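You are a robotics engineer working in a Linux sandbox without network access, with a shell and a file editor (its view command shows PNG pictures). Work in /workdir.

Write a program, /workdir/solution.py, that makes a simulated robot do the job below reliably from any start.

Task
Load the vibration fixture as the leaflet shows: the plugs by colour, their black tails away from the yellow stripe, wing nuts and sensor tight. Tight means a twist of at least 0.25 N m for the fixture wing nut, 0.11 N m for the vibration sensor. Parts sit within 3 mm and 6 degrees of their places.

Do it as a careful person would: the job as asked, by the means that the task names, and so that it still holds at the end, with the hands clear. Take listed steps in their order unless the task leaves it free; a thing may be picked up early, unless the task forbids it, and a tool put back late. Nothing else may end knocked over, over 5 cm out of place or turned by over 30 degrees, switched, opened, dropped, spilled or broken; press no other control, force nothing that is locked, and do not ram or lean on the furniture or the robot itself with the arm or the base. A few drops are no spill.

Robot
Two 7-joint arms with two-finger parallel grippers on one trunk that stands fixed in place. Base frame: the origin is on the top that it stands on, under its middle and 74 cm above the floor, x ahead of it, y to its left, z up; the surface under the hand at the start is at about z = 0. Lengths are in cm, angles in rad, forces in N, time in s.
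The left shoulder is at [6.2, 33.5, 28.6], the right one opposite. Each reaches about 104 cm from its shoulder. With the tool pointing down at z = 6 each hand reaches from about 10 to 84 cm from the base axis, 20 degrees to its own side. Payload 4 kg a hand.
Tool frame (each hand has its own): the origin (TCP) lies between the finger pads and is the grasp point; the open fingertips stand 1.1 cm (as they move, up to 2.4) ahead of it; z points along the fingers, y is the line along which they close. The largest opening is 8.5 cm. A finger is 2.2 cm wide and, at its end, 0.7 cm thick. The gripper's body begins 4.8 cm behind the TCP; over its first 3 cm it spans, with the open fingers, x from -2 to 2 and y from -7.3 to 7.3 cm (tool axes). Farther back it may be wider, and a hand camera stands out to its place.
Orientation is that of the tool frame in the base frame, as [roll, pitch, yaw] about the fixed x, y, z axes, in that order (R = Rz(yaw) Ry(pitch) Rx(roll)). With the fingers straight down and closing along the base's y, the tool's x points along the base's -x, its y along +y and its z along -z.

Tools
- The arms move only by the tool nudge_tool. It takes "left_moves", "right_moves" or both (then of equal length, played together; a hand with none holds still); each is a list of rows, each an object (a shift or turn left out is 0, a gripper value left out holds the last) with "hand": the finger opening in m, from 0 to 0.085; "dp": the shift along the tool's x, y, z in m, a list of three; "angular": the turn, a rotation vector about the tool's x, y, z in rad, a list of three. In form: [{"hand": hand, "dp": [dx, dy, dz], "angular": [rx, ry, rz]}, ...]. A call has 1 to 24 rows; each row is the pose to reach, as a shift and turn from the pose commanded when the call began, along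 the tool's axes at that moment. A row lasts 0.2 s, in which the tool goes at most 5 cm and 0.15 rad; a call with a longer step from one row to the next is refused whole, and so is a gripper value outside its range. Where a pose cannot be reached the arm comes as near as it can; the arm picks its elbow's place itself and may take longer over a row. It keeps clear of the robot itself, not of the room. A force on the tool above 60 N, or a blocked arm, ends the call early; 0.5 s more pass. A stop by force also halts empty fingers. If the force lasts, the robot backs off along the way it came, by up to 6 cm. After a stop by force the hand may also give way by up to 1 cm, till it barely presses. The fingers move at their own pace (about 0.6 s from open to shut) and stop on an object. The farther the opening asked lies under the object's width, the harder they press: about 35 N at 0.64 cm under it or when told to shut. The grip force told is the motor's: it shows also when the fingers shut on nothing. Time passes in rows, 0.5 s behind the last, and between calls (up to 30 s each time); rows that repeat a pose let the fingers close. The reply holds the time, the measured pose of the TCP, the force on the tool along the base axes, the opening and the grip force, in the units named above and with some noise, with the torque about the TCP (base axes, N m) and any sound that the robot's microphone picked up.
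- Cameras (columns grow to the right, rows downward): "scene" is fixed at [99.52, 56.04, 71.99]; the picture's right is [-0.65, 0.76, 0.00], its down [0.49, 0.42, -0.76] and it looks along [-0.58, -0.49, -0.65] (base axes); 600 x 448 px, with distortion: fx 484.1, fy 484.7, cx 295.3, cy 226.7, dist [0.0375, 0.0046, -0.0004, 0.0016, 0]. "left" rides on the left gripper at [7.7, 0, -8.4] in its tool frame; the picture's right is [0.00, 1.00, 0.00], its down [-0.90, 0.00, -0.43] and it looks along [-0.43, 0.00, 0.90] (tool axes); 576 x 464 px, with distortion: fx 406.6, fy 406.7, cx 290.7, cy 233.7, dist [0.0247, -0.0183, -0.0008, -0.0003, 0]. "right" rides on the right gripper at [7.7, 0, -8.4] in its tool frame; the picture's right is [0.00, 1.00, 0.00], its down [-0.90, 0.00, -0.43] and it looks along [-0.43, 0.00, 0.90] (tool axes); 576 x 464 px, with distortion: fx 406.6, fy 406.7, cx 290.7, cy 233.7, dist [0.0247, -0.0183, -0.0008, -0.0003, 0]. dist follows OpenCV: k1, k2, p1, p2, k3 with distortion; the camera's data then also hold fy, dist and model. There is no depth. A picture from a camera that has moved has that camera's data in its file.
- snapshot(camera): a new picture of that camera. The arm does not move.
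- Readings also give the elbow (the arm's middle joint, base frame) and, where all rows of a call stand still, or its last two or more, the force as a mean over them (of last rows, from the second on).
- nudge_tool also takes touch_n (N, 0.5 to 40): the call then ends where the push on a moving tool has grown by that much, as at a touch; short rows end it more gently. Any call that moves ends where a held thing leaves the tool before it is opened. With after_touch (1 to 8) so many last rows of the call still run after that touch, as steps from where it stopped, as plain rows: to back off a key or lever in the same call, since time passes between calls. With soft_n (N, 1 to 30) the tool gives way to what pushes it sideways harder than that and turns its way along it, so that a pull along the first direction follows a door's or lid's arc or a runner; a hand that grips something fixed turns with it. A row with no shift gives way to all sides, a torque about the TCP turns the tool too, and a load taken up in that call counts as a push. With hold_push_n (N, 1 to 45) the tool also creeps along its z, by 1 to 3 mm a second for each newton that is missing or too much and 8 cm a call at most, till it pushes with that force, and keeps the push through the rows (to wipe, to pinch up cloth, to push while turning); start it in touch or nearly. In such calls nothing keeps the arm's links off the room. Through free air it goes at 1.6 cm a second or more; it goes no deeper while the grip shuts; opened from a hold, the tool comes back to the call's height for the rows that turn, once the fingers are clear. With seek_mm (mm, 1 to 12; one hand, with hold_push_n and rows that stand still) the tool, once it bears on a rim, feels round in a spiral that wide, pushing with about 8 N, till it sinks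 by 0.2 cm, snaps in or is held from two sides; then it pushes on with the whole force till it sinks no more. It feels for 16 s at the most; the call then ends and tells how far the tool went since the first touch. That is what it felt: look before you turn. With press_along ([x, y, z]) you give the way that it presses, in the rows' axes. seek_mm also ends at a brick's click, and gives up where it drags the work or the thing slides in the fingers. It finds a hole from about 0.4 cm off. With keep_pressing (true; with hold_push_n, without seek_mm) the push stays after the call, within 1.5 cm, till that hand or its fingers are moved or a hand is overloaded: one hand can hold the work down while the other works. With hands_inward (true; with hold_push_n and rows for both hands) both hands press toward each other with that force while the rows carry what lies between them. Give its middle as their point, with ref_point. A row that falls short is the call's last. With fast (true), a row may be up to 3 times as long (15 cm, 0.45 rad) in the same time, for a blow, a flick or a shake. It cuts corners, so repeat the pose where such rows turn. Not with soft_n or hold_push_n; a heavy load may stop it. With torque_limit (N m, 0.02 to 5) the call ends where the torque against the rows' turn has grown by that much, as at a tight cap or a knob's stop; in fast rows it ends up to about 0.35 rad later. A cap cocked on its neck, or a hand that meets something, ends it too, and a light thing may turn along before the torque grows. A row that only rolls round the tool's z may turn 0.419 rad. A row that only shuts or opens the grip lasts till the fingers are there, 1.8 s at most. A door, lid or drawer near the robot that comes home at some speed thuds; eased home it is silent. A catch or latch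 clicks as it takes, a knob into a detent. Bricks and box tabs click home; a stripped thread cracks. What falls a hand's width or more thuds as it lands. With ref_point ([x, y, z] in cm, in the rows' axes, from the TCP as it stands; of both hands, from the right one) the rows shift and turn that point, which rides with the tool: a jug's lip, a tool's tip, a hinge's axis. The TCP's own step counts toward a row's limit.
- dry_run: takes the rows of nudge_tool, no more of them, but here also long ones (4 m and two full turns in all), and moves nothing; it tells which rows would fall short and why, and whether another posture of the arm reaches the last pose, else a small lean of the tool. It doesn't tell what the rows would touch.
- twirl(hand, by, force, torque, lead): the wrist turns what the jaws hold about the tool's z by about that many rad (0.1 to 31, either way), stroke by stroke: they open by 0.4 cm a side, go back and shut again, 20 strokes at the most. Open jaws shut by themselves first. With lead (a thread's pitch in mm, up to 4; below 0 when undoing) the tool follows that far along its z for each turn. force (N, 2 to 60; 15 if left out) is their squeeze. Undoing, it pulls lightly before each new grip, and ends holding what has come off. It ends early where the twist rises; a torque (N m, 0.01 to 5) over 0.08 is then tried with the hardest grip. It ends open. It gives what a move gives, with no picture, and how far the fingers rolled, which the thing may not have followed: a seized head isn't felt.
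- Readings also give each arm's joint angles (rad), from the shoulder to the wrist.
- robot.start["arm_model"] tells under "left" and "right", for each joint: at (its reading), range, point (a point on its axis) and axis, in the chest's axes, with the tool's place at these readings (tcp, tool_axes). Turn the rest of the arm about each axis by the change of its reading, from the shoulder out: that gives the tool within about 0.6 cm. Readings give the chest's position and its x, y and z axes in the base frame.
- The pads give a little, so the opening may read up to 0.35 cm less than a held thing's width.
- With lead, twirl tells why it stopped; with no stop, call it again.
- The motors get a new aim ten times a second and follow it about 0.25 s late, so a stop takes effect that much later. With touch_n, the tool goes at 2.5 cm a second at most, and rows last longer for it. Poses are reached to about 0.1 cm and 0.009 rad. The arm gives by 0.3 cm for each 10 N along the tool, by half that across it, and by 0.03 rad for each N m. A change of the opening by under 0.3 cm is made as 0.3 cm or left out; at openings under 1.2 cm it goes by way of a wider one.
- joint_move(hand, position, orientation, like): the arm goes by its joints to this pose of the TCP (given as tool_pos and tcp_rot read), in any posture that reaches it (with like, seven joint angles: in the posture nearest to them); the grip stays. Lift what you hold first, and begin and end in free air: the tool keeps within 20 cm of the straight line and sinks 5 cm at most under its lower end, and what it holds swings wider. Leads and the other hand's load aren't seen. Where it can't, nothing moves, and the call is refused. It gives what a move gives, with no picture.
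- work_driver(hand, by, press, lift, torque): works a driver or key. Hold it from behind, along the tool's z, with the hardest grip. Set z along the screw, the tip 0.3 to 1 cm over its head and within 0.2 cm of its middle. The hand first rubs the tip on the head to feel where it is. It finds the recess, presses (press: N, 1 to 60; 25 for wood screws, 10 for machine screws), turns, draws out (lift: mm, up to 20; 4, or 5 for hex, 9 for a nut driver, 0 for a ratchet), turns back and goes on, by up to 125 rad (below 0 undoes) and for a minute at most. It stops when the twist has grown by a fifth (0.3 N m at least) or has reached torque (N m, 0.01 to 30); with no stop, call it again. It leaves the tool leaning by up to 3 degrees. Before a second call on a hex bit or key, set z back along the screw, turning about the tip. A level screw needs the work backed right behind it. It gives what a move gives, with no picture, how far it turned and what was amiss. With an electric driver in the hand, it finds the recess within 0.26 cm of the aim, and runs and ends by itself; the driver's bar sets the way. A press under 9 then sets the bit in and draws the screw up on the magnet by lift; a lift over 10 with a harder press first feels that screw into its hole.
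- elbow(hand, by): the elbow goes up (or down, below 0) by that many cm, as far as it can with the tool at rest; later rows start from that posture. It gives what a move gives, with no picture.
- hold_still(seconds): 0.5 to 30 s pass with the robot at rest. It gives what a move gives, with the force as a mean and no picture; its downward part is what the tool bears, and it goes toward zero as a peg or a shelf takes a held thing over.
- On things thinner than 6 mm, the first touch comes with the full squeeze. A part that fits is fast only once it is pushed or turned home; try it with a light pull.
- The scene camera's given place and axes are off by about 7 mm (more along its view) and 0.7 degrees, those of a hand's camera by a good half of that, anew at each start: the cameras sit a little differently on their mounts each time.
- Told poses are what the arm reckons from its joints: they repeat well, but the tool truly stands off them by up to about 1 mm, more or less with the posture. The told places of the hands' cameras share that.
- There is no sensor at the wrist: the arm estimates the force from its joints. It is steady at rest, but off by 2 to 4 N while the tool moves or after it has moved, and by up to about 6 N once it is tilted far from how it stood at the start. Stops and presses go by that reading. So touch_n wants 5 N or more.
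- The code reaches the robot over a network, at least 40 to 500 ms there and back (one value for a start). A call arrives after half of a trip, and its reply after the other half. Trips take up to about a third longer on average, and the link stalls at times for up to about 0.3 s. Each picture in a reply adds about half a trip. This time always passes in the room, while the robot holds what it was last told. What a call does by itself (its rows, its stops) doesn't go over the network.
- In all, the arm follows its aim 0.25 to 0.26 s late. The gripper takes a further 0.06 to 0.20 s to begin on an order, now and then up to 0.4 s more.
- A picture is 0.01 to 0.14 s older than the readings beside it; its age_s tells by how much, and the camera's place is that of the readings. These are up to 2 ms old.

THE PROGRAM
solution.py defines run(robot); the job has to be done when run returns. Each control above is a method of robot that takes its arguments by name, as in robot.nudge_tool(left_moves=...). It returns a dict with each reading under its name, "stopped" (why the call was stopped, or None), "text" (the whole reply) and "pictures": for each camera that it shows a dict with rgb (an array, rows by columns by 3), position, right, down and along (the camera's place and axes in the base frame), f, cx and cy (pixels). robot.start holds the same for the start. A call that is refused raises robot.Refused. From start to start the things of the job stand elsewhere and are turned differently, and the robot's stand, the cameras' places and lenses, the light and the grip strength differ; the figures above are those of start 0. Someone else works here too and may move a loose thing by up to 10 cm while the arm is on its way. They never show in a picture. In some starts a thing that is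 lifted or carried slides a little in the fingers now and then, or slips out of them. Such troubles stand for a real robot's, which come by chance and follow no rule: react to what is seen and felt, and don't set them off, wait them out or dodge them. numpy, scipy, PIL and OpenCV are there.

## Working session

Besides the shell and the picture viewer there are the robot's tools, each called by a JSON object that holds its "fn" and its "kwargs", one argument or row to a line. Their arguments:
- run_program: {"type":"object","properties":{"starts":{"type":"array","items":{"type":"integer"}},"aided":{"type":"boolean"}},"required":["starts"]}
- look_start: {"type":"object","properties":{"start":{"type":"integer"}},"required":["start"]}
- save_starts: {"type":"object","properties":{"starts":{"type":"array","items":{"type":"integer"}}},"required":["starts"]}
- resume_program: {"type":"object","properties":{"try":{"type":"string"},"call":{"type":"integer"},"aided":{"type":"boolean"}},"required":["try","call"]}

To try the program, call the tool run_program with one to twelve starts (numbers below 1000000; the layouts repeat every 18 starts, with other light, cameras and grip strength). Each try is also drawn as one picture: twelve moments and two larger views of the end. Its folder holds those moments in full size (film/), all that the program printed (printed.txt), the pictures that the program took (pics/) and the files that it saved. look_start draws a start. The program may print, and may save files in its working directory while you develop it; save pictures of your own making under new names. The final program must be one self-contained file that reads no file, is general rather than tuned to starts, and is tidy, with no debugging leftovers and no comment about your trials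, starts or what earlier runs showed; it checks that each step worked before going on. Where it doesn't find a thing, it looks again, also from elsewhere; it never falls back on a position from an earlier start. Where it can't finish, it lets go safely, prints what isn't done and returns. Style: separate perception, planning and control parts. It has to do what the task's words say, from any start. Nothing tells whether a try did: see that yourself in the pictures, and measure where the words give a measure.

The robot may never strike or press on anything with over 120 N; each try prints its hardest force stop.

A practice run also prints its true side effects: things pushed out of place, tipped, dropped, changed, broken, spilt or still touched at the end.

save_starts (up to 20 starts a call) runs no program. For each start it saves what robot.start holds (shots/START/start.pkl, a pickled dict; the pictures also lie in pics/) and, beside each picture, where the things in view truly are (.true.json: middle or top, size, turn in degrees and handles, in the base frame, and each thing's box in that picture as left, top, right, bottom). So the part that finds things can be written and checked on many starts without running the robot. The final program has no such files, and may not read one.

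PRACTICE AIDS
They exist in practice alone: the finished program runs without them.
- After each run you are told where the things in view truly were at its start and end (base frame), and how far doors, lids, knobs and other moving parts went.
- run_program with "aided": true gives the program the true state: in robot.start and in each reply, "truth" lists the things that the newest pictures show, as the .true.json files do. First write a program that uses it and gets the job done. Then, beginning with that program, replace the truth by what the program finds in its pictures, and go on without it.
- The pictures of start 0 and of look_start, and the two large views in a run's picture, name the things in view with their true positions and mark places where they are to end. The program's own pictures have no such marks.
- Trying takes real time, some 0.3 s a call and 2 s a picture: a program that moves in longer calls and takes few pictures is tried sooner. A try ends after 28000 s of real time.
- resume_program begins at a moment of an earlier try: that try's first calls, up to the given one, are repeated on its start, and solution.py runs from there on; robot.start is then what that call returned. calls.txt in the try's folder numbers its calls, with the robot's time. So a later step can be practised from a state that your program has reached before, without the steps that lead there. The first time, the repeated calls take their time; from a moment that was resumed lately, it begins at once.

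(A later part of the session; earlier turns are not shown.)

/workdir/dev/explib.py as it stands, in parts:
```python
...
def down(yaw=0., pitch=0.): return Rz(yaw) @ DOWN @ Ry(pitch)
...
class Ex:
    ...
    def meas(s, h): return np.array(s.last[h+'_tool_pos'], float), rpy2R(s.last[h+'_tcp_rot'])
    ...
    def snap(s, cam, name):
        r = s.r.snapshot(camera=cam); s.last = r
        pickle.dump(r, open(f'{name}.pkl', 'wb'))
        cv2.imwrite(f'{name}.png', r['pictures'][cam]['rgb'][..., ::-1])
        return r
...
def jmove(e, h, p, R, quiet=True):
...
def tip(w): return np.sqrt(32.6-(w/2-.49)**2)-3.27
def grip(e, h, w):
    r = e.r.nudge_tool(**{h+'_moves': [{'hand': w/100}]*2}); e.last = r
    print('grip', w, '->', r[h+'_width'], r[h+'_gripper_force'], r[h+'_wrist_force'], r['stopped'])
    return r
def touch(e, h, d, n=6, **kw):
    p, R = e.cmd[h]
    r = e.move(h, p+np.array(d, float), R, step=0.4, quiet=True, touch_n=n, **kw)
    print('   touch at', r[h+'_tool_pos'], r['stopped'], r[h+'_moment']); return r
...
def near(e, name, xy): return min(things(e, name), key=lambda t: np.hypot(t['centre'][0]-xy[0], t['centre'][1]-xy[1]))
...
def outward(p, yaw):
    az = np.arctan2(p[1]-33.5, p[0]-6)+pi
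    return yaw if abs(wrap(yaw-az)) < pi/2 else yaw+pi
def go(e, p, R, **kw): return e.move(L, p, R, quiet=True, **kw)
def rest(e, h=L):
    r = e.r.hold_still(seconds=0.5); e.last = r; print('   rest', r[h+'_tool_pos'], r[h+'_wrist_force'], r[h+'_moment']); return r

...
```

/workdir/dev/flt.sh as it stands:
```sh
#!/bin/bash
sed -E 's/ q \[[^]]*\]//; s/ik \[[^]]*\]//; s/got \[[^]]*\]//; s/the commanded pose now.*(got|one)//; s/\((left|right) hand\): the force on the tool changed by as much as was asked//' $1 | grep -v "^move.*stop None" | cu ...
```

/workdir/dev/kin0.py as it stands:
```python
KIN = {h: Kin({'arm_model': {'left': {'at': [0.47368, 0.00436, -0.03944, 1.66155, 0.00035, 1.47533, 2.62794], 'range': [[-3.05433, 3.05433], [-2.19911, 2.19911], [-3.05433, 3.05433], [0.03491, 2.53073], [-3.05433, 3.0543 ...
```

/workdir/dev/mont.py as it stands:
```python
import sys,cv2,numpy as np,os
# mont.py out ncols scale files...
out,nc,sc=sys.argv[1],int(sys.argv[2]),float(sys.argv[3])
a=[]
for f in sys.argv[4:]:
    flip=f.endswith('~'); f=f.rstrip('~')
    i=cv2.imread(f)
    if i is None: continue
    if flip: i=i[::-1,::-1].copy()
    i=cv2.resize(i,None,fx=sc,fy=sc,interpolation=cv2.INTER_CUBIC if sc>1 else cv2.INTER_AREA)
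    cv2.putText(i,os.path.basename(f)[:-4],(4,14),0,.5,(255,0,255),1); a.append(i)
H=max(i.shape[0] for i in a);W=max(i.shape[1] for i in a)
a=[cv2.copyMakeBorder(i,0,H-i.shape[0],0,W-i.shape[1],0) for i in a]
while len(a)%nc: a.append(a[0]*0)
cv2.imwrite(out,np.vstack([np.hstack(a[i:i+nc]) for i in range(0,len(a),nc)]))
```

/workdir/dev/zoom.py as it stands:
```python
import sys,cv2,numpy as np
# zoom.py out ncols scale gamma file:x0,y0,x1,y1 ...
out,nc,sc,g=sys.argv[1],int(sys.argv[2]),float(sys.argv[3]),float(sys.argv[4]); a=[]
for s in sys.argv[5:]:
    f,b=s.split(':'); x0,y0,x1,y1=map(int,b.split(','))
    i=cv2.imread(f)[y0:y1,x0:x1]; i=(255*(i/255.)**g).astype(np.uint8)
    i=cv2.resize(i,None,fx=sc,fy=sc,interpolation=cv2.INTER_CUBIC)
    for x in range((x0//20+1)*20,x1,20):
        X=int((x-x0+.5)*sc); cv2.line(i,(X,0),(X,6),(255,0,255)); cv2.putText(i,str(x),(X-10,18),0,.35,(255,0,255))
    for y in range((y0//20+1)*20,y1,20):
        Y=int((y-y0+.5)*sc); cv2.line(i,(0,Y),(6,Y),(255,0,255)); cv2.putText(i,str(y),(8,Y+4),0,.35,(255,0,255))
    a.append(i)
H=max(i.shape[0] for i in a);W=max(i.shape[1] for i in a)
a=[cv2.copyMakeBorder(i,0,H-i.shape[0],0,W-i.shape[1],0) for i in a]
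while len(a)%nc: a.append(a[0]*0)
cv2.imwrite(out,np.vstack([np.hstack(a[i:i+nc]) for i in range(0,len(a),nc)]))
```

View /workdir/pics/a.png

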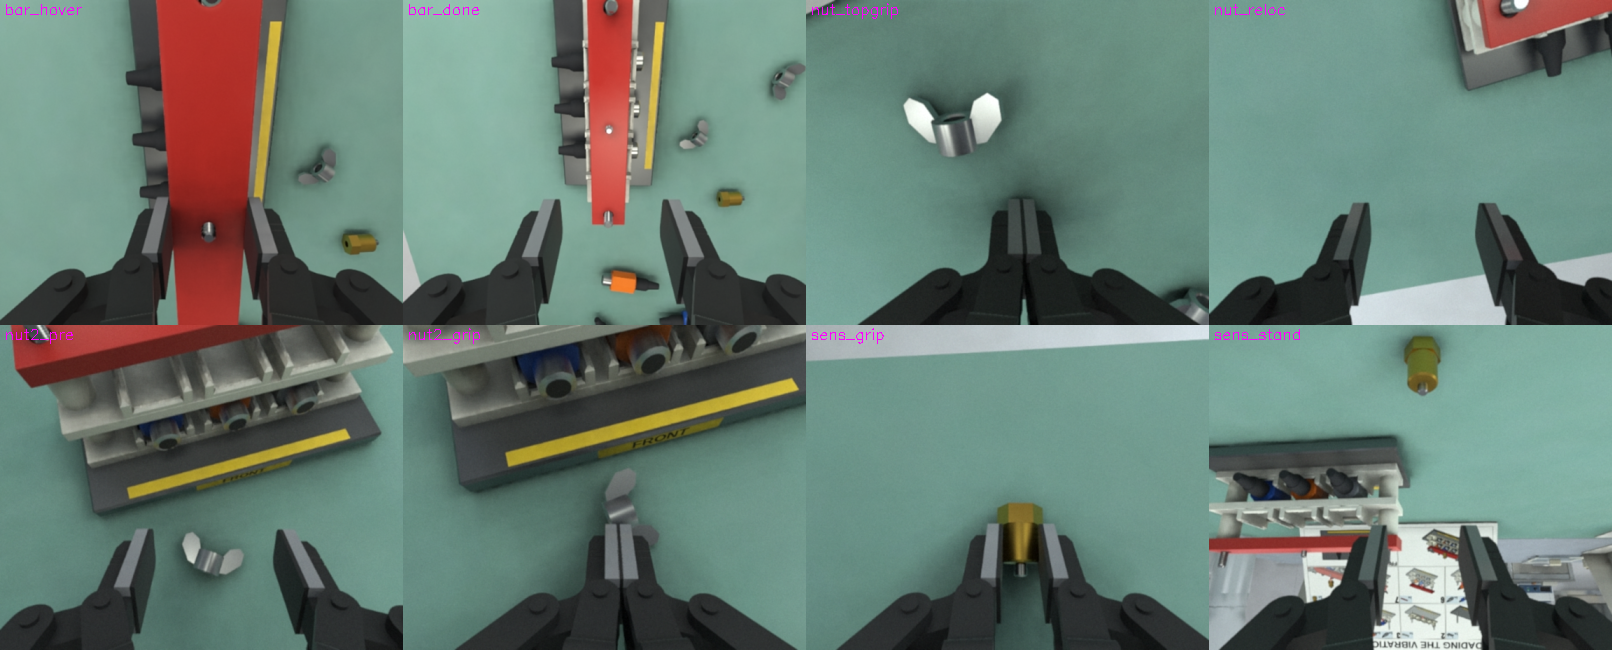

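```bash
cd /workdir; tail -2 runs/007_start0/calls.txt; cat dev/explib.py > solution.py; cat >> solution.py <<'E'

def nut_pose(e, xy):
    e.snap(L, 'tmp'); t = near(e, 'nut', xy); print(t); a = np.radians(t['yaw']-90); u = np.array([np.cos(a), np.sin(a), 0])
    return np.array([*t['centre'][:2], 0])-u, u, a
def reloc(e, xy, spot, to_deg, tag):
    foot, u, a = nut_pose(e, xy); p = foot+1.4*u+[0, 0, tip(3.9)]; y = outward(p, a); R = down(y)
    jmove(e, L, p+[0, 0, 18], R); go(e, p+[0, 0, 4], R, hand=5.2); nut_pose(e, xy); go(e, p+[0, 0, .6], R); touch(e, L, [0, 0, -1.2]); p = e.cmd[L][0]+[0, 0, .05]; go(e, p, R)
    grip(e, L, 0); e.snap(L, tag+'_topgrip'); go(e, p+[0, 0, 14], R); e.snap(L, tag+'_up')
    b = np.radians(to_deg); R = down(y+b-a); u = np.array([np.cos(b), np.sin(b), 0]); q = np.array([spot[0], spot[1], p[2]])+1.4*u
    jmove(e, L, q+[0, 0, 14], R); go(e, q+[0, 0, .6], R); touch(e, L, [0, 0, -1]); grip(e, L, 4.9); go(e, q+[0, 0, 8], R); e.snap(L, tag+'_reloc'); print(near(e, 'nut', q))
def stand(e, xy, tag):
    foot, u, a = nut_pose(e, xy); w = 3.9; s1 = 1.65
    k = np.sqrt(.5); s = s1-1.1*k+k*tip(w); h = 1.1*k+k*tip(w)
    d = -k*u-k*Z; x = -(k*u-k*Z); R = np.c_[x, np.cross(d, x), d]
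    p = foot+s*u; p[2] = h
    jmove(e, L, p+[0, 0, 14], R); go(e, p+[0, 0, 5], R, hand=w+1.2); e.snap(L, tag+'_pre'); go(e, p+[0, 0, .6], R); touch(e, L, [0, 0, -1.2]); print('corner would touch at', h)
    p = e.cmd[L][0]+[0, 0, .05]; go(e, p, R); grip(e, L, 0); e.snap(L, tag+'_grip')
    go(e, p+[0, 0, 4], R); Q = Rot.from_rotvec(np.cross(u, Z)*pi/2).as_matrix()
    p2 = foot+Q@(p-foot); go(e, p2+[0, 0, 4], Q@R); e.snap(L, tag+'_turned')
    go(e, p2+[0, 0, .8], Q@R); touch(e, L, [0, 0, -1.2]); print('expected', p2); grip(e, L, w+1.2); go(e, p2+[0, 0, 12], Q@R); e.snap(L, tag+'_stand'); print(near(e, 'nut', p2))
def run(robot):
    e = Ex(robot); e.kin = KIN
    jmove(e, L, [50, 15, 28], down(pi))
    jmove(e, L, [45, -5, 25], down(pi))
    reloc(e, [49, -12], [68, 18], -104, 'a')
    stand(e, [68, 18], 'a')
    jmove(e, L, [50, 15, 28], down(pi))
    jmove(e, L, [45, 0, 25], down(pi))
    reloc(e, [42, 4], [63, 24], -100, 'b')
    stand(e, [63, 24], 'b')
    jmove(e, L, [60, 20, 20], down(pi)); e.snap(L, 'all')
E
cat dev/kin0.py >> solution.py
```

```text
150 294.7 s nudge_tool
151 294.8 s snapshot
```

{"fn": "resume_program", "kwargs": {
  "try": "007_start0",
  "call": 151,
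  "aided": true
}}

```text
start 0: the program ran to its end; ended at 413 s after 74 calls; force stops 1, the hardest at 74 N; side effects: none; picture: runs/008_start0/film.png
truly, at the start (base frame, cm): fixture base middle [44.9, 12.6, 5.7], turned 3.0 degrees; plug saddle middle [68.0, 8.5, 1.8], turned -174.0 degrees; blue field plug middle [24.3, 7.6, 1.4], turned -169.0 degrees; orange field plug middle [17.7, 7.7, 1.4], turned 173.0 degrees; grey field plug middle [5.1, 10.7, 1.4], turned -65.0 degrees; plug saddle middle [65.0, 28.5, 1.8], turned 10.0 degrees; grey field plug middle [20.1, -6.2, 1.4], turned 179.0 degrees; blue field plug middle [9.8, -2.2, 1.4], turned 7.0 degrees; orange field plug middle [27.6, -6.8, 1.4], turned -169.0 degrees; clamp bar middle [66.5, -9.2, 1.0], turned -9.0 degrees; fixture wing nut middle [41.5, 2.2, 0.9], turned 146.0 degrees; fixture wing nut middle [48.3, -6.2, 0.9], turned -21.0 degrees; vibration sensor middle [33.2, -4.1, 0.9], turned -84.0 degrees; leaflet middle [50.8, -26.5, 13.3], turned 180.0 degrees; patch chart middle [37.0, -50.1, 13.3], turned 0.0 degrees
truly, at the end (base frame, cm): fixture base middle [44.9, 12.6, 5.7], turned 3.0 degrees; plug saddle middle [44.9, 12.6, 3.2], turned -177.0 degrees; blue field plug middle [40.2, 13.6, 3.6], turned 3.0 degrees; orange field plug middle [17.7, 7.7, 1.4], turned 173.0 degrees; grey field plug middle [5.1, 10.7, 1.4], turned -65.0 degrees; plug saddle middle [44.9, 12.6, 6.8], turned 3.0 degrees; grey field plug middle [49.4, 14.1, 3.6], turned 4.0 degrees; blue field plug middle [9.8, -2.2, 1.4], turned 7.0 degrees; orange field plug middle [44.8, 13.9, 3.6], turned 3.0 degrees; clamp bar middle [44.9, 12.5, 9.6], turned 3.0 degrees;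 fixture wing nut middle [66.4, 24.5, 0.8], turned -26.0 degrees; fixture wing nut middle [69.1, 23.9, 1.0], turned -62.0 degrees; vibration sensor middle [57.9, 28.5, 1.6], turned 86.0 degrees; patch chart middle [37.0, -50.1, 13.3], turned 0.0 degrees; unpolished connector middle [97.5, 8.9, 4.4], turned -180.0 degrees; unpolished connector middle [97.5, 4.1, 4.4], turned -180.0 degrees
None [] 0.5
move left [61.95 21.78  1.77] err [ 0.03 -0.01  0.51] [ 0.002  0.006 -0.003] F [0.6, -1.3, 4.9] w 4.73 q [0.585, 1.133, 0.031, 1.225, 0.77, 1.213, -2.339] t 396.1 stop stopped in row 3 (left hand): the force on the tool changed by as much as was asked; the commanded pose now lies on the row's line, as far along as the tool got [] 0.9
   touch at [61.98, 21.77, 2.28] stopped in row 3 (left hand): the force on the tool changed by as much as was asked; the commanded pose now lies on the row's line, as far along as the tool got [-0.32, 0.03, 0.23]
corner would touch at 2.3686796158182784
move left [61.98 21.77  2.33] err [-0.01  0.01 -0.06] [-0.003 -0.002  0.001] F [0.8, -1.0, 2.0] w 5.12 q [0.581, 1.127, 0.03, 1.236, 0.771, 1.203, -2.339] t 397.4 stop None [] 1.0
grip 0 -> 0.0 26.3 [-1.0, -2.2, 5.6] None
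move left [61.98 21.77  6.33] err [-0.04  0.01 -0.05] [-0.003 -0.003  0.001] F [0.4, -0.5, 1.3] w 0.0 q [0.581, 1.058, 0.03, 1.244, 0.756, 1.244, -2.292] t 400.0 stop None [] 0.7
move left [63.14 26.42  6.46] err [-0.02  0.05 -0.04] [ 0.    -0.006  0.004] F [-1.1, -1.0, -1.2] w 0.0 q [-0.522, 1.278, -0.771, 1.011, 0.003, 1.304, -1.208] t 403.2 stop None [] 2.3
move left [63.14 26.42  3.26] err [-0.    0.02 -0.  ] [ 0.002 -0.007  0.004] F [-1.1, 0.8, 2.4] w 0.0 q [-0.513, 1.326, -0.752, 1.002, 0.009, 1.274, -1.178] t 404.2 stop None [] 0.7
move left [63.14 26.42  2.06] err [-0.01  0.05  1.21] [ 0.002 -0.006  0.004] F [-0.4, 0.5, 1.3] w 0.0 q [-0.515, 1.323, -0.75, 1.005, 0.007, 1.271, -1.176] t 405.4 stop stopped in row 3 (left hand): the force on the tool changed by as much as was asked; the commanded pose now lies on the row's line, as far along as the tool got [] 1.0
   touch at [63.13, 26.47, 3.27] stopped in row 3 (left hand): the force on the tool changed by as much as was asked; the commanded pose now lies on the row's line, as far along as the tool got [0.08, 0.13, 0.03]
expected [63.14000046 26.42250775  2.4649379 ]
grip 5.1 -> 5.15 0.0 [0.1, 0.4, -1.1] None
move left [63.14 26.42 14.46] err [ 0.06 -0.02 -0.11] [ 0.002  0.003 -0.001] F [-2.3, -0.1, -1.6] w 5.15 q [-0.518, 1.162, -0.794, 0.983, -0.03, 1.408, -1.283] t 408.7 stop None [] 1.2
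{'name': 'fixture wing nut', 'centre': [66.4, 24.5, 0.8], 'size': [3.9, 1.7, 2.0], 'yaw': -26.0, 'tilt': 90, 'foot_top_z': [-0.6, 2.2]}
jmove left [60 20 20] ik [ 0.23  0.67  0.    1.25 -0.    1.22 -0.23] 0.0 got [0.225, 0.665, -0.007, 1.255, -0.002, 1.22, -0.23] err [ 0.01  0.07 -0.06] t 412.7 None 2.1
```

```bash
cd /workdir/runs/008_start0; ../../dev/flt.sh printed.txt 170 | grep -v "^jmove\|^move"; python3 /workdir/dev/mont.py /workdir/pics/a.png 4 0.7 {a,b}_{topgrip,up,grip,stand}.png
```

```text
{'name': 'fixture wing nut', 'centre': [48.9, -11.9, 0.8], 'size': [3.9, 1.7, 2.0], 'yaw': -13.0, 'tilt': 90, 'foot_top_z': [-0.6, 2.3]}
{'name': 'fixture wing nut', 'centre': [48.9, -11.9, 0.8], 'size': [3.9, 1.7, 2.0], 'yaw': -13.0, 'tilt': 90, 'foot_top_z': [-0.6, 2.3]}
   touch at [48.81, -12.33, 2.09] stopped in row 3 ; the commanded pose now lies on the row's line, as far along as the tool 
grip 0 -> 1.56 35.0 [-2.4, 0.0, 6.0] None
   touch at [67.71, 16.63, 2.46] stopped in row 3 ; the commanded pose now lies on the row's line, as far along as the tool 
grip 4.9 -> 4.97 0.1 [0.0, -0.8, 1.0] None
{'name': 'fixture wing nut', 'centre': [69.0, 21.7, 0.8], 'size': [3.9, 1.7, 2.0], 'yaw': 0.0, 'tilt': 90, 'foot_top_z': [-0.6, 2.3]}
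{'name': 'fixture wing nut', 'centre': [69.0, 21.7, 0.8], 'size': [3.9, 1.7, 2.0], 'yaw': 0.0, 'tilt': 90, 'foot_top_z': [-0.6, 2.3]}
   touch at [69.03, 20.18, 2.29] stopped in row 3 ; the commanded pose now lies on the row's line, as far along as the tool 
corner would touch at 2.3686796158182784
grip 0 -> 0.0 28.2 [0.2, -1.7, 3.1] stopped in row 2 (left hand): the held thing left the tool; the commanded pose is now the measured one
   touch at [69.11, 24.96, 3.61] stopped in row 3 ; the commanded pose now lies on the row's line, as far along as the tool 
expected [69.03 25.04  2.52]
grip 5.1 -> 5.07 0.1 [-1.6, 0.3, 0.0] None
{'name': 'fixture wing nut', 'centre': [69.0, 24.0, 1.0], 'size': [3.9, 1.7, 2.0], 'yaw': -66.0, 'tilt': 0, 'foot_top_z': [0.0, 2.1]}
{'name': 'fixture wing nut', 'centre': [42.4, 3.6, 0.8], 'size': [3.9, 1.7, 2.0], 'yaw': 99.0, 'tilt': 90, 'foot_top_z': [-0.6, 2.3]}
{'name': 'fixture wing nut', 'centre': [42.4, 3.6, 0.8], 'size': [3.9, 1.7, 2.0], 'yaw': 99.0, 'tilt': 90, 'foot_top_z': [-0.6, 2.3]}
   touch at [42.79, 3.62, 2.92] stopped in row 2 ; the commanded pose now lies on the row's line, as far along as the tool 
grip 0 -> 2.65 34.5 [0.7, -0.8, 3.1] None
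   touch at [62.74, 22.65, 3.07] stopped in row 3 ; the commanded pose now lies on the row's line, as far along as the tool 
grip 4.9 -> 4.89 0.0 [0.2, -0.8, 0.5] None
{'name': 'fixture wing nut', 'centre': [62.3, 23.2, 0.8], 'size': [3.9, 1.7, 2.0], 'yaw': -14.0, 'tilt': 90, 'foot_top_z': [-0.6, 2.3]}
{'name': 'fixture wing nut', 'centre': [62.3, 23.2, 0.8], 'size': [3.9, 1.7, 2.0], 'yaw': -14.0, 'tilt': 90, 'foot_top_z': [-0.6, 2.3]}
   touch at [61.98, 21.77, 2.28] stopped in row 3 ; the commanded pose now lies on the row's line, as far along as the tool 
corner would touch at 2.3686796158182784
grip 0 -> 0.0 26.3 [-1.0, -2.2, 5.6] None
   touch at [63.13, 26.47, 3.27] stopped in row 3 ; the commanded pose now lies on the row's line, as far along as the tool 
expected [63.14000046 26.42250775  2.4649379 ]
grip 5.1 -> 5.15 0.0 [0.1, 0.4, -1.1] None
{'name': 'fixture wing nut', 'centre': [66.4, 24.5, 0.8], 'size': [3.9, 1.7, 2.0], 'yaw': -26.0, 'tilt': 90, 'foot_top_z': [-0.6, 2.2]}
```

View /workdir/pics/a.png

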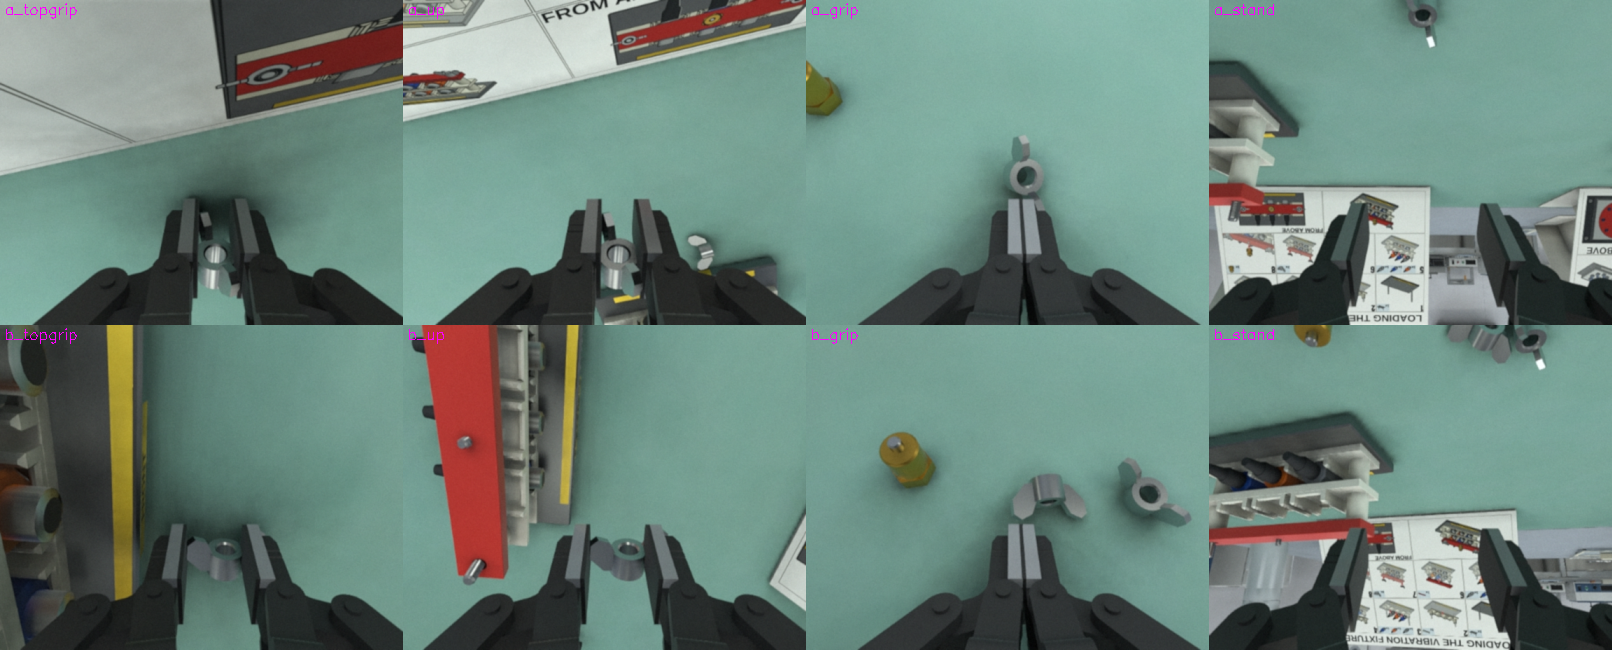

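```bash
cd /workdir; sed -n 150,162p runs/008_start0/calls.txt; cat dev/explib.py > solution.py; cat >> solution.py <<'E'

def run(robot):
    e = Ex(robot); e.kin = KIN
    t = near(e, 'nut', [49, -12]); a = np.radians(t['yaw']-90); u = np.array([np.cos(a), np.sin(a), 0]); foot = np.array([*t['centre'][:2], 0])-u
    p = foot+1.2*u+[0, 0, tip(3.8)+0.1]; R = down(outward(p, a))
    go(e, p+[0, 0, 4], R, hand=5); e.snap(L, 'w0'); go(e, p+[0, 0, .5], R); go(e, p, R); rest(e); e.snap(L, 'w1')
    for i, w in enumerate([4.4, 4.05, 3.7, 3.35]):
        grip(e, L, w); e.snap(L, f'w{i+2}'); print(near(e, 'nut', p))
    e.last = robot.hold_still(seconds=5); e.snap(L, 'w6'); print(near(e, 'nut', p), e.last['left_width'])
    go(e, p+[0, 0, 3], R); e.snap(L, 'w7'); print(near(e, 'nut', p), e.last['left_width'])
E
cat dev/kin0.py >> solution.py
```

```text
150 294.7 s nudge_tool
151 294.8 s snapshot
152 298.5 s joint_move
153 300.6 s joint_move
154 300.7 s snapshot
155 306.6 s joint_move
156 308.0 s nudge_tool
157 308.1 s snapshot
158 309.1 s nudge_tool
159 310.6 s nudge_tool
160 311.4 s nudge_tool
161 312.8 s nudge_tool
162 312.9 s snapshot
```

{"fn": "resume_program", "kwargs": {
  "try": "008_start0",
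  "call": 157,
  "aided": true
}}

```text
start 0: the program crashed; ended at 324 s after 16 calls; force stops 0; side effects: vf nut2 is still touched; picture: runs/009_start0/film.png
truly, at the start (base frame, cm): fixture base middle [44.9, 12.6, 5.7], turned 3.0 degrees; plug saddle middle [68.0, 8.5, 1.8], turned -174.0 degrees; blue field plug middle [24.3, 7.6, 1.4], turned -169.0 degrees; orange field plug middle [17.7, 7.7, 1.4], turned 173.0 degrees; grey field plug middle [5.1, 10.7, 1.4], turned -65.0 degrees; plug saddle middle [65.0, 28.5, 1.8], turned 10.0 degrees; grey field plug middle [20.1, -6.2, 1.4], turned 179.0 degrees; blue field plug middle [9.8, -2.2, 1.4], turned 7.0 degrees; orange field plug middle [27.6, -6.8, 1.4], turned -169.0 degrees; clamp bar middle [66.5, -9.2, 1.0], turned -9.0 degrees; fixture wing nut middle [41.5, 2.2, 0.9], turned 146.0 degrees; fixture wing nut middle [48.3, -6.2, 0.9], turned -21.0 degrees; vibration sensor middle [33.2, -4.1, 0.9], turned -84.0 degrees; leaflet middle [50.8, -26.5, 13.3], turned 180.0 degrees; patch chart middle [37.0, -50.1, 13.3], turned 0.0 degrees
truly, at the end (base frame, cm): fixture base middle [44.9, 12.6, 5.7], turned 3.0 degrees; plug saddle middle [44.9, 12.6, 3.2], turned -177.0 degrees; blue field plug middle [40.2, 13.6, 3.6], turned 3.0 degrees; orange field plug middle [17.7, 7.7, 1.4], turned 173.0 degrees; grey field plug middle [5.1, 10.7, 1.4], turned -65.0 degrees; plug saddle middle [44.9, 12.6, 6.8], turned 3.0 degrees; grey field plug middle [49.4, 14.1, 3.6], turned 4.0 degrees; blue field plug middle [9.8, -2.2, 1.4], turned 7.0 degrees; orange field plug middle [44.8, 13.9, 3.6], turned 3.0 degrees; clamp bar middle [44.9, 12.5, 9.6], turned 3.0 degrees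; fixture wing nut middle [42.4, 3.6, 0.8], turned 99.0 degrees; fixture wing nut middle [49.2, -12.0, 1.1], turned -13.0 degrees; vibration sensor middle [57.9, 28.5, 1.6], turned 86.0 degrees; leaflet middle [50.8, -26.5, 13.3], turned 180.0 degrees; patch chart middle [37.0, -50.1, 13.3], turned 0.0 degrees
move left [ 48.86 -12.09   6.36] err [0.08 0.   0.03] [0.004 0.002 0.001] F [0.5, 0.2, 0.1] w 4.97 q [0.791, 0.967, -0.04, 1.107, 0.038, 1.065, 0.969] t 309.5 stop None [] 0.9
move left [ 48.86 -12.09   2.86] err [0.08 0.02 0.03] [0.002 0.002 0.003] F [-1.1, 0.1, -0.4] w 4.97 q [0.789, 1.016, -0.042, 1.127, 0.044, 0.998, 0.967] t 310.6 stop None [] 0.6
move left [ 48.86 -12.09   2.36] err [ 0.1  -0.02  0.02] [0.004 0.002 0.003] F [0.4, 0.5, 0.1] w 4.97 q [0.789, 1.023, -0.042, 1.127, 0.044, 0.988, 0.965] t 311.4 stop None [] 0.7
   rest [48.93, -12.07, 2.39] [-0.2, 0.8, 0.9] [-0.19, 0.1, 0.05]
grip 4.4 -> 4.45 0.0 [-0.2, 0.8, 0.9] None
{'name': 'fixture wing nut', 'centre': [48.9, -11.9, 0.8], 'size': [3.9, 1.7, 2.0], 'yaw': -13.0, 'tilt': 90, 'foot_top_z': [-0.6, 2.3]}
grip 4.05 -> 4.03 0.1 [-0.2, 0.8, 0.9] None
{'name': 'fixture wing nut', 'centre': [48.9, -11.9, 0.8], 'size': [3.9, 1.7, 2.0], 'yaw': -13.0, 'tilt': 90, 'foot_top_z': [-0.6, 2.3]}
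grip 3.7 -> 3.77 0.4 [-0.2, 0.8, 1.1] None
{'name': 'fixture wing nut', 'centre': [48.9, -11.9, 0.8], 'size': [3.9, 1.7, 2.0], 'yaw': -13.0, 'tilt': 90, 'foot_top_z': [-0.6, 2.3]}
grip 3.35 -> 3.2 1.1 [0.0, -0.5, 4.3] None
{'name': 'fixture wing nut', 'centre': [49.2, -12.0, 1.1], 'size': [3.9, 1.7, 2.0], 'yaw': -13.0, 'tilt': 90, 'foot_top_z': [-0.6, 2.8]}
Traceback (most recent call last):
  File "solution.py", line 155, in run
    e.last = robot.hold_still(seconds=5); e.snap(L, 'w6'); print(near(e, 'nut', p), e.last['left_width'])
                                                                                    ~~~~~~^^^^^^^^^^^^^^
KeyError: 'left_width'
```

```bash
cd /workdir/runs/009_start0; python3 /workdir/dev/zoom.py /workdir/pics/a.png 4 2 0.7 w0.png:190,200,420,380 w{1,2,3,4,5,6,7}.png:190,250,420,430
```

```text
[ WARN:0@0.052] global loadsave.cpp:275 findDecoder imread_('w7.png'): can't open/read file: check file path/integrity
Traceback (most recent call last):
  File "/workdir/dev/zoom.py", line 6, in <module>
    i=cv2.imread(f)[y0:y1,x0:x1]; i=(255*(i/255.)**g).astype(np.uint8)
      ~~~~~~~~~~~~~^^^^^^^^^^^^^
TypeError: 'NoneType' object is not subscriptable
```

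View /workdir/pics/a.png

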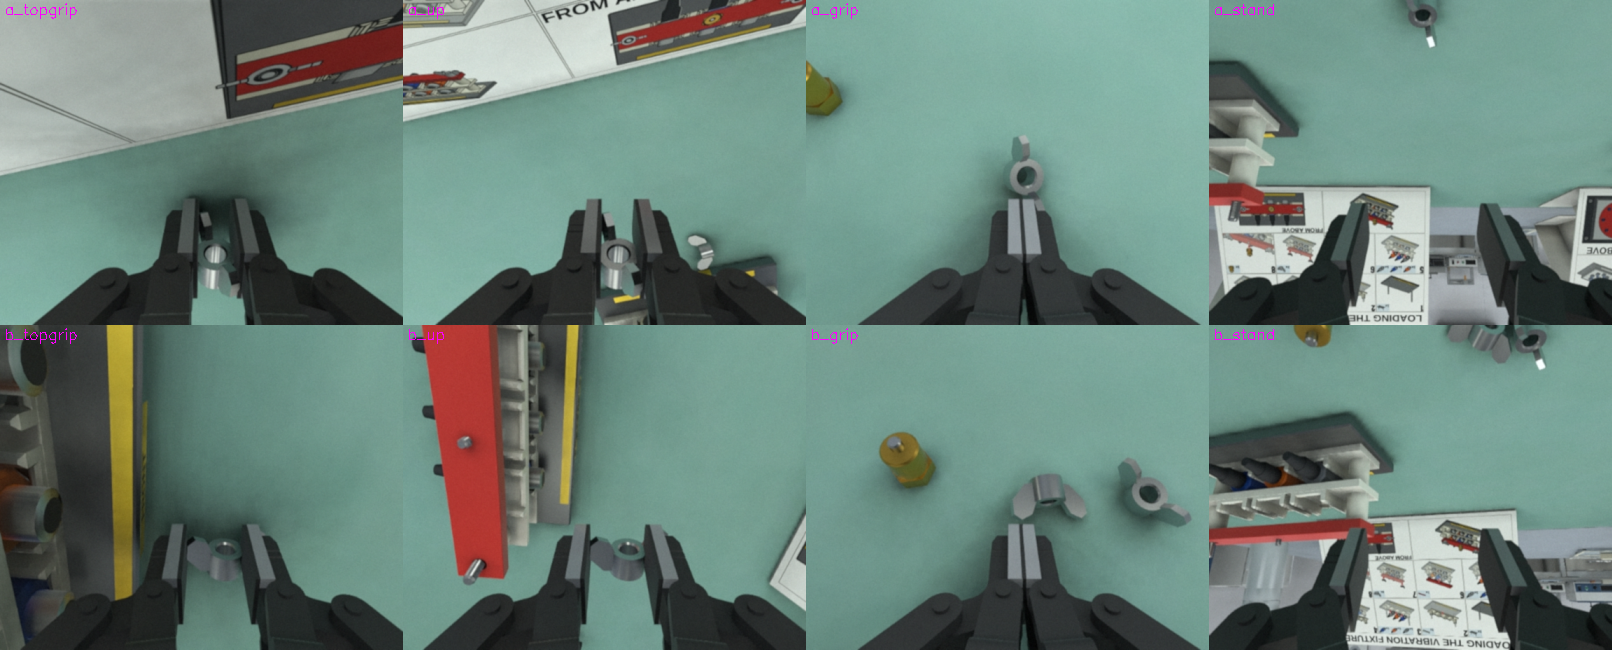

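```bash
cd /workdir/runs/009_start0; python3 /workdir/dev/zoom.py /workdir/pics/a.png 3 2.4 0.7 w0.png:190,200,420,380 w{1,3,4,5,6}.png:190,250,420,430
```

```text
(no output)
```

View /workdir/pics/a.png

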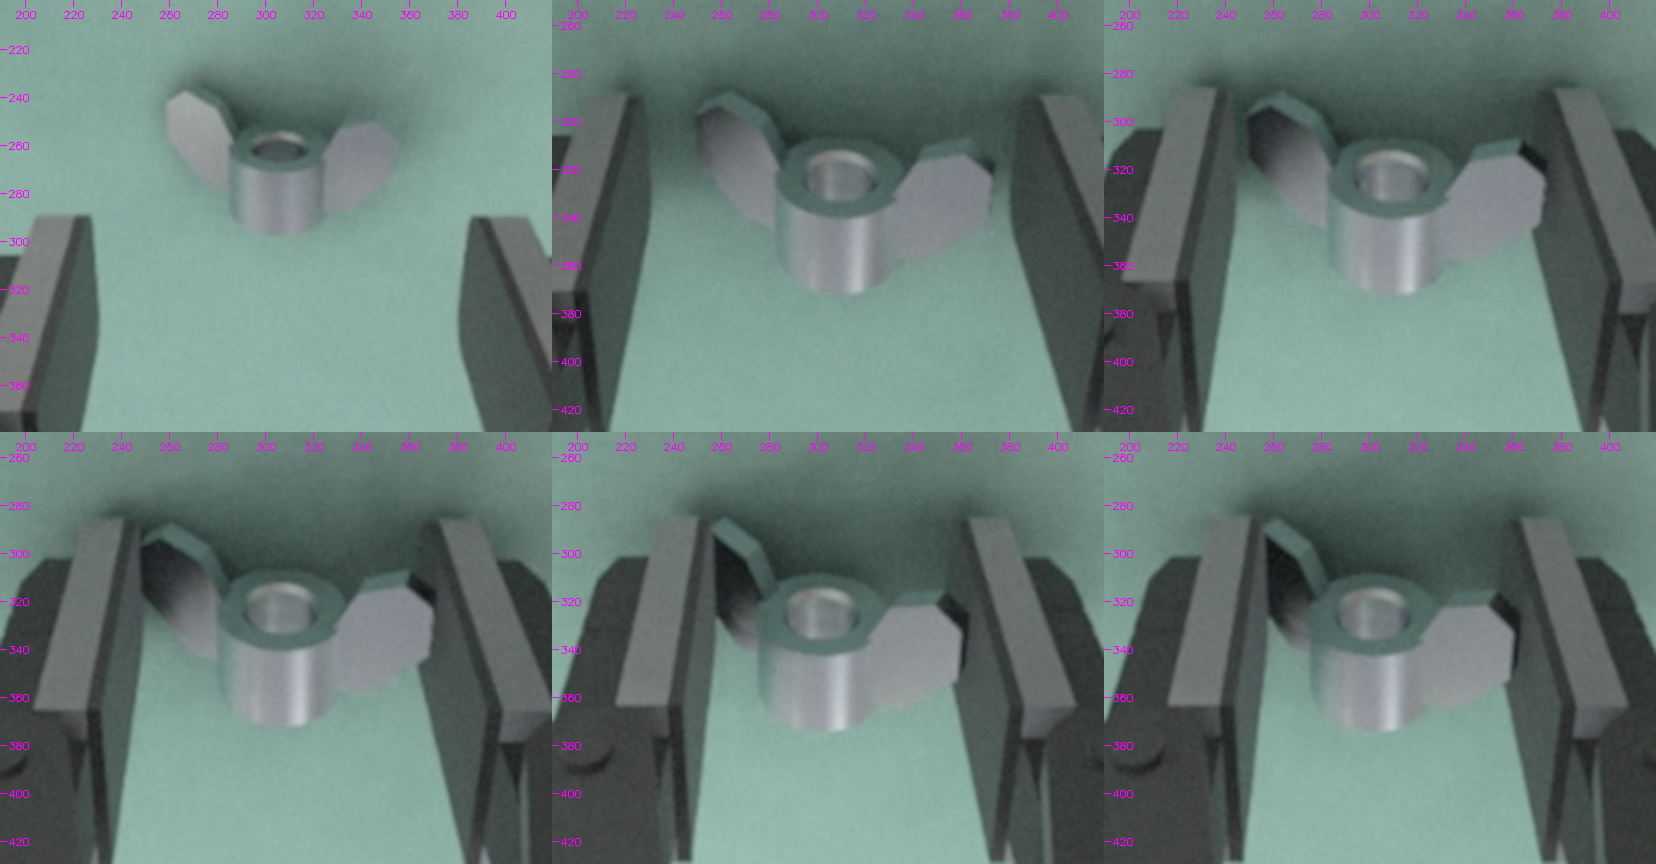

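```bash
cd /workdir; cat >> dev/explib.py <<'E'
def squeeze(e, widths, clear=0.12):
    p, R = e.cmd[L]; rows = []
    for w in widths:
        z = tip(w)+clear
        rows.append({'hand': w/100, 'dp': (R.T@np.array([0, 0, z-p[2]])/100).tolist()})
    r = e.r.nudge_tool(left_moves=rows); e.last = r; e.cmd[L] = (np.array([p[0], p[1], z]), R)
    if r['stopped']: e.cmd[L] = e.meas(L)
    print('squeeze', r['left_width'], r['left_gripper_force'], r['left_wrist_force'], r['stopped'])
E
cat dev/explib.py > solution.py; cat >> solution.py <<'E'

def run(robot):
    e = Ex(robot); e.kin = KIN
    t = near(e, 'nut', [49, -12]); a = np.radians(t['yaw']-90); u = np.array([np.cos(a), np.sin(a), 0]); foot = np.array([*t['centre'][:2], 0])-u
    p = foot+0.9*u+[0, 0, tip(4.8)+0.12]; R = down(outward(p, a))
    go(e, p+[0, 0, 4], R, hand=4.8); go(e, p+[0, 0, .5], R); go(e, p, R)
    for i, w in enumerate([4.0, 3.5, 3.15, 2.8, 2.45, 2.1, 1.75]):
        squeeze(e, [w, w]); e.snap(L, f'w{i}'); print(near(e, 'nut', p))
    squeeze(e, [3, 4.5], 0.3); go(e, p+[0, 0, 4], R); e.snap(L, 'w7'); print(near(e, 'nut', p))
E
cat dev/kin0.py >> solution.py
```

```text
(no output)
```

{"fn": "resume_program", "kwargs": {
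  "try": "008_start0",
  "call": 157,
  "aided": true
}}

```text
start 0: the program ran to its end; ended at 323 s after 20 calls; force stops 0; side effects: none; picture: runs/010_start0/film.png
truly, at the start (base frame, cm): fixture base middle [44.9, 12.6, 5.7], turned 3.0 degrees; plug saddle middle [68.0, 8.5, 1.8], turned -174.0 degrees; blue field plug middle [24.3, 7.6, 1.4], turned -169.0 degrees; orange field plug middle [17.7, 7.7, 1.4], turned 173.0 degrees; grey field plug middle [5.1, 10.7, 1.4], turned -65.0 degrees; plug saddle middle [65.0, 28.5, 1.8], turned 10.0 degrees; grey field plug middle [20.1, -6.2, 1.4], turned 179.0 degrees; blue field plug middle [9.8, -2.2, 1.4], turned 7.0 degrees; orange field plug middle [27.6, -6.8, 1.4], turned -169.0 degrees; clamp bar middle [66.5, -9.2, 1.0], turned -9.0 degrees; fixture wing nut middle [41.5, 2.2, 0.9], turned 146.0 degrees; fixture wing nut middle [48.3, -6.2, 0.9], turned -21.0 degrees; vibration sensor middle [33.2, -4.1, 0.9], turned -84.0 degrees; leaflet middle [50.8, -26.5, 13.3], turned 180.0 degrees; patch chart middle [37.0, -50.1, 13.3], turned 0.0 degrees
truly, at the end (base frame, cm): fixture base middle [44.9, 12.6, 5.7], turned 3.0 degrees; plug saddle middle [44.9, 12.6, 3.2], turned -177.0 degrees; blue field plug middle [40.2, 13.6, 3.6], turned 3.0 degrees; orange field plug middle [17.7, 7.7, 1.4], turned 173.0 degrees; grey field plug middle [5.1, 10.7, 1.4], turned -65.0 degrees; plug saddle middle [44.9, 12.6, 6.8], turned 3.0 degrees; grey field plug middle [49.4, 14.1, 3.6], turned 4.0 degrees; blue field plug middle [9.8, -2.2, 1.4], turned 7.0 degrees; orange field plug middle [44.8, 13.9, 3.6], turned 3.0 degrees; clamp bar middle [44.9, 12.5, 9.6], turned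 3.0 degrees; fixture wing nut middle [42.4, 3.6, 0.8], turned 99.0 degrees; fixture wing nut middle [49.1, -9.6, 1.0], turned -71.0 degrees; vibration sensor middle [57.9, 28.5, 1.6], turned 86.0 degrees; leaflet middle [50.8, -26.5, 13.3], turned 180.0 degrees; patch chart middle [37.0, -50.1, 13.3], turned 0.0 degrees
move left [ 48.92 -11.8    6.23] err [ 0.01 -0.05  0.08] [0.002 0.    0.005] F [1.2, 0.7, 0.1] w 4.84 q [0.785, 0.965, -0.042, 1.114, 0.038, 1.061, 0.976] t 309.5 stop None [] 0.9
move left [ 48.92 -11.8    2.73] err [-0.03  0.03  0.01] [0.    0.    0.005] F [0.6, -0.4, 0.1] w 4.84 q [0.785, 1.014, -0.044, 1.136, 0.044, 0.993, 0.972] t 310.4 stop None [] 0.6
move left [ 48.92 -11.8    2.23] err [ 0.04 -0.06  0.04] [0.002 0.    0.005] F [0.5, 0.5, 1.4] w 4.84 q [0.785, 1.023, -0.044, 1.134, 0.045, 0.984, 0.972] t 311.2 stop None [] 0.5
squeeze 4.03 0.0 [0.2, 0.1, 1.9] None
{'name': 'fixture wing nut', 'centre': [48.9, -11.9, 0.8], 'size': [3.9, 1.7, 2.0], 'yaw': -13.0, 'tilt': 90, 'foot_top_z': [-0.6, 2.3]}
squeeze 3.48 0.1 [-0.3, 0.1, 1.0] stopped in row 2 (left hand): the held thing left the tool; the commanded pose is now the measured one
{'name': 'fixture wing nut', 'centre': [48.9, -11.8, 1.1], 'size': [3.9, 1.7, 2.0], 'yaw': -16.0, 'tilt': 87, 'foot_top_z': [-0.6, 2.9]}
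squeeze 3.17 0.3 [-0.5, -1.2, 0.1] None
{'name': 'fixture wing nut', 'centre': [48.9, -11.8, 1.4], 'size': [3.9, 1.7, 2.0], 'yaw': -14.0, 'tilt': 89, 'foot_top_z': [-0.5, 3.3]}
squeeze 2.68 1.1 [1.8, -1.6, 1.4] None
{'name': 'fixture wing nut', 'centre': [49.0, -11.8, 1.6], 'size': [3.9, 1.7, 2.0], 'yaw': -14.0, 'tilt': 90, 'foot_top_z': [-0.5, 3.6]}
squeeze 2.47 0.0 [0.4, -0.2, 0.0] None
{'name': 'fixture wing nut', 'centre': [49.1, -9.6, 1.0], 'size': [3.9, 1.7, 2.0], 'yaw': -70.0, 'tilt': 0, 'foot_top_z': [0.0, 2.1]}
squeeze 2.08 0.1 [0.4, -0.2, 0.0] None
{'name': 'fixture wing nut', 'centre': [49.1, -9.6, 1.0], 'size': [3.9, 1.7, 2.0], 'yaw': -70.0, 'tilt': 0, 'foot_top_z': [0.0, 2.1]}
squeeze 1.77 0.0 [0.3, -0.2, -0.1] None
{'name': 'fixture wing nut', 'centre': [49.1, -9.6, 1.0], 'size': [3.9, 1.7, 2.0], 'yaw': -71.0, 'tilt': 0, 'foot_top_z': [0.0, 2.1]}
squeeze 4.47 0.1 [0.1, -1.5, 0.1] None
move left [ 48.92 -11.8    6.23] err [ 0.03  0.03 -0.04] [ 0.002 -0.004  0.005] F [-1.0, 1.0, -0.2] w 4.47 q [0.784, 0.969, -0.047, 1.114, 0.049, 1.061, 0.969] t 322.9 stop None [] 0.5
{'name': 'fixture wing nut', 'centre': [49.1, -9.6, 1.0], 'size': [3.9, 1.7, 2.0], 'yaw': -71.0, 'tilt': 0, 'foot_top_z': [0.0, 2.1]}
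```

```bash
cd /workdir/runs/010_start0; python3 /workdir/dev/zoom.py /workdir/pics/a.png 4 2 0.7 w{0,1,2,3,4,5,6}.png:190,250,420,450 w7.png:190,200,420,400
```

```text
(no output)
```

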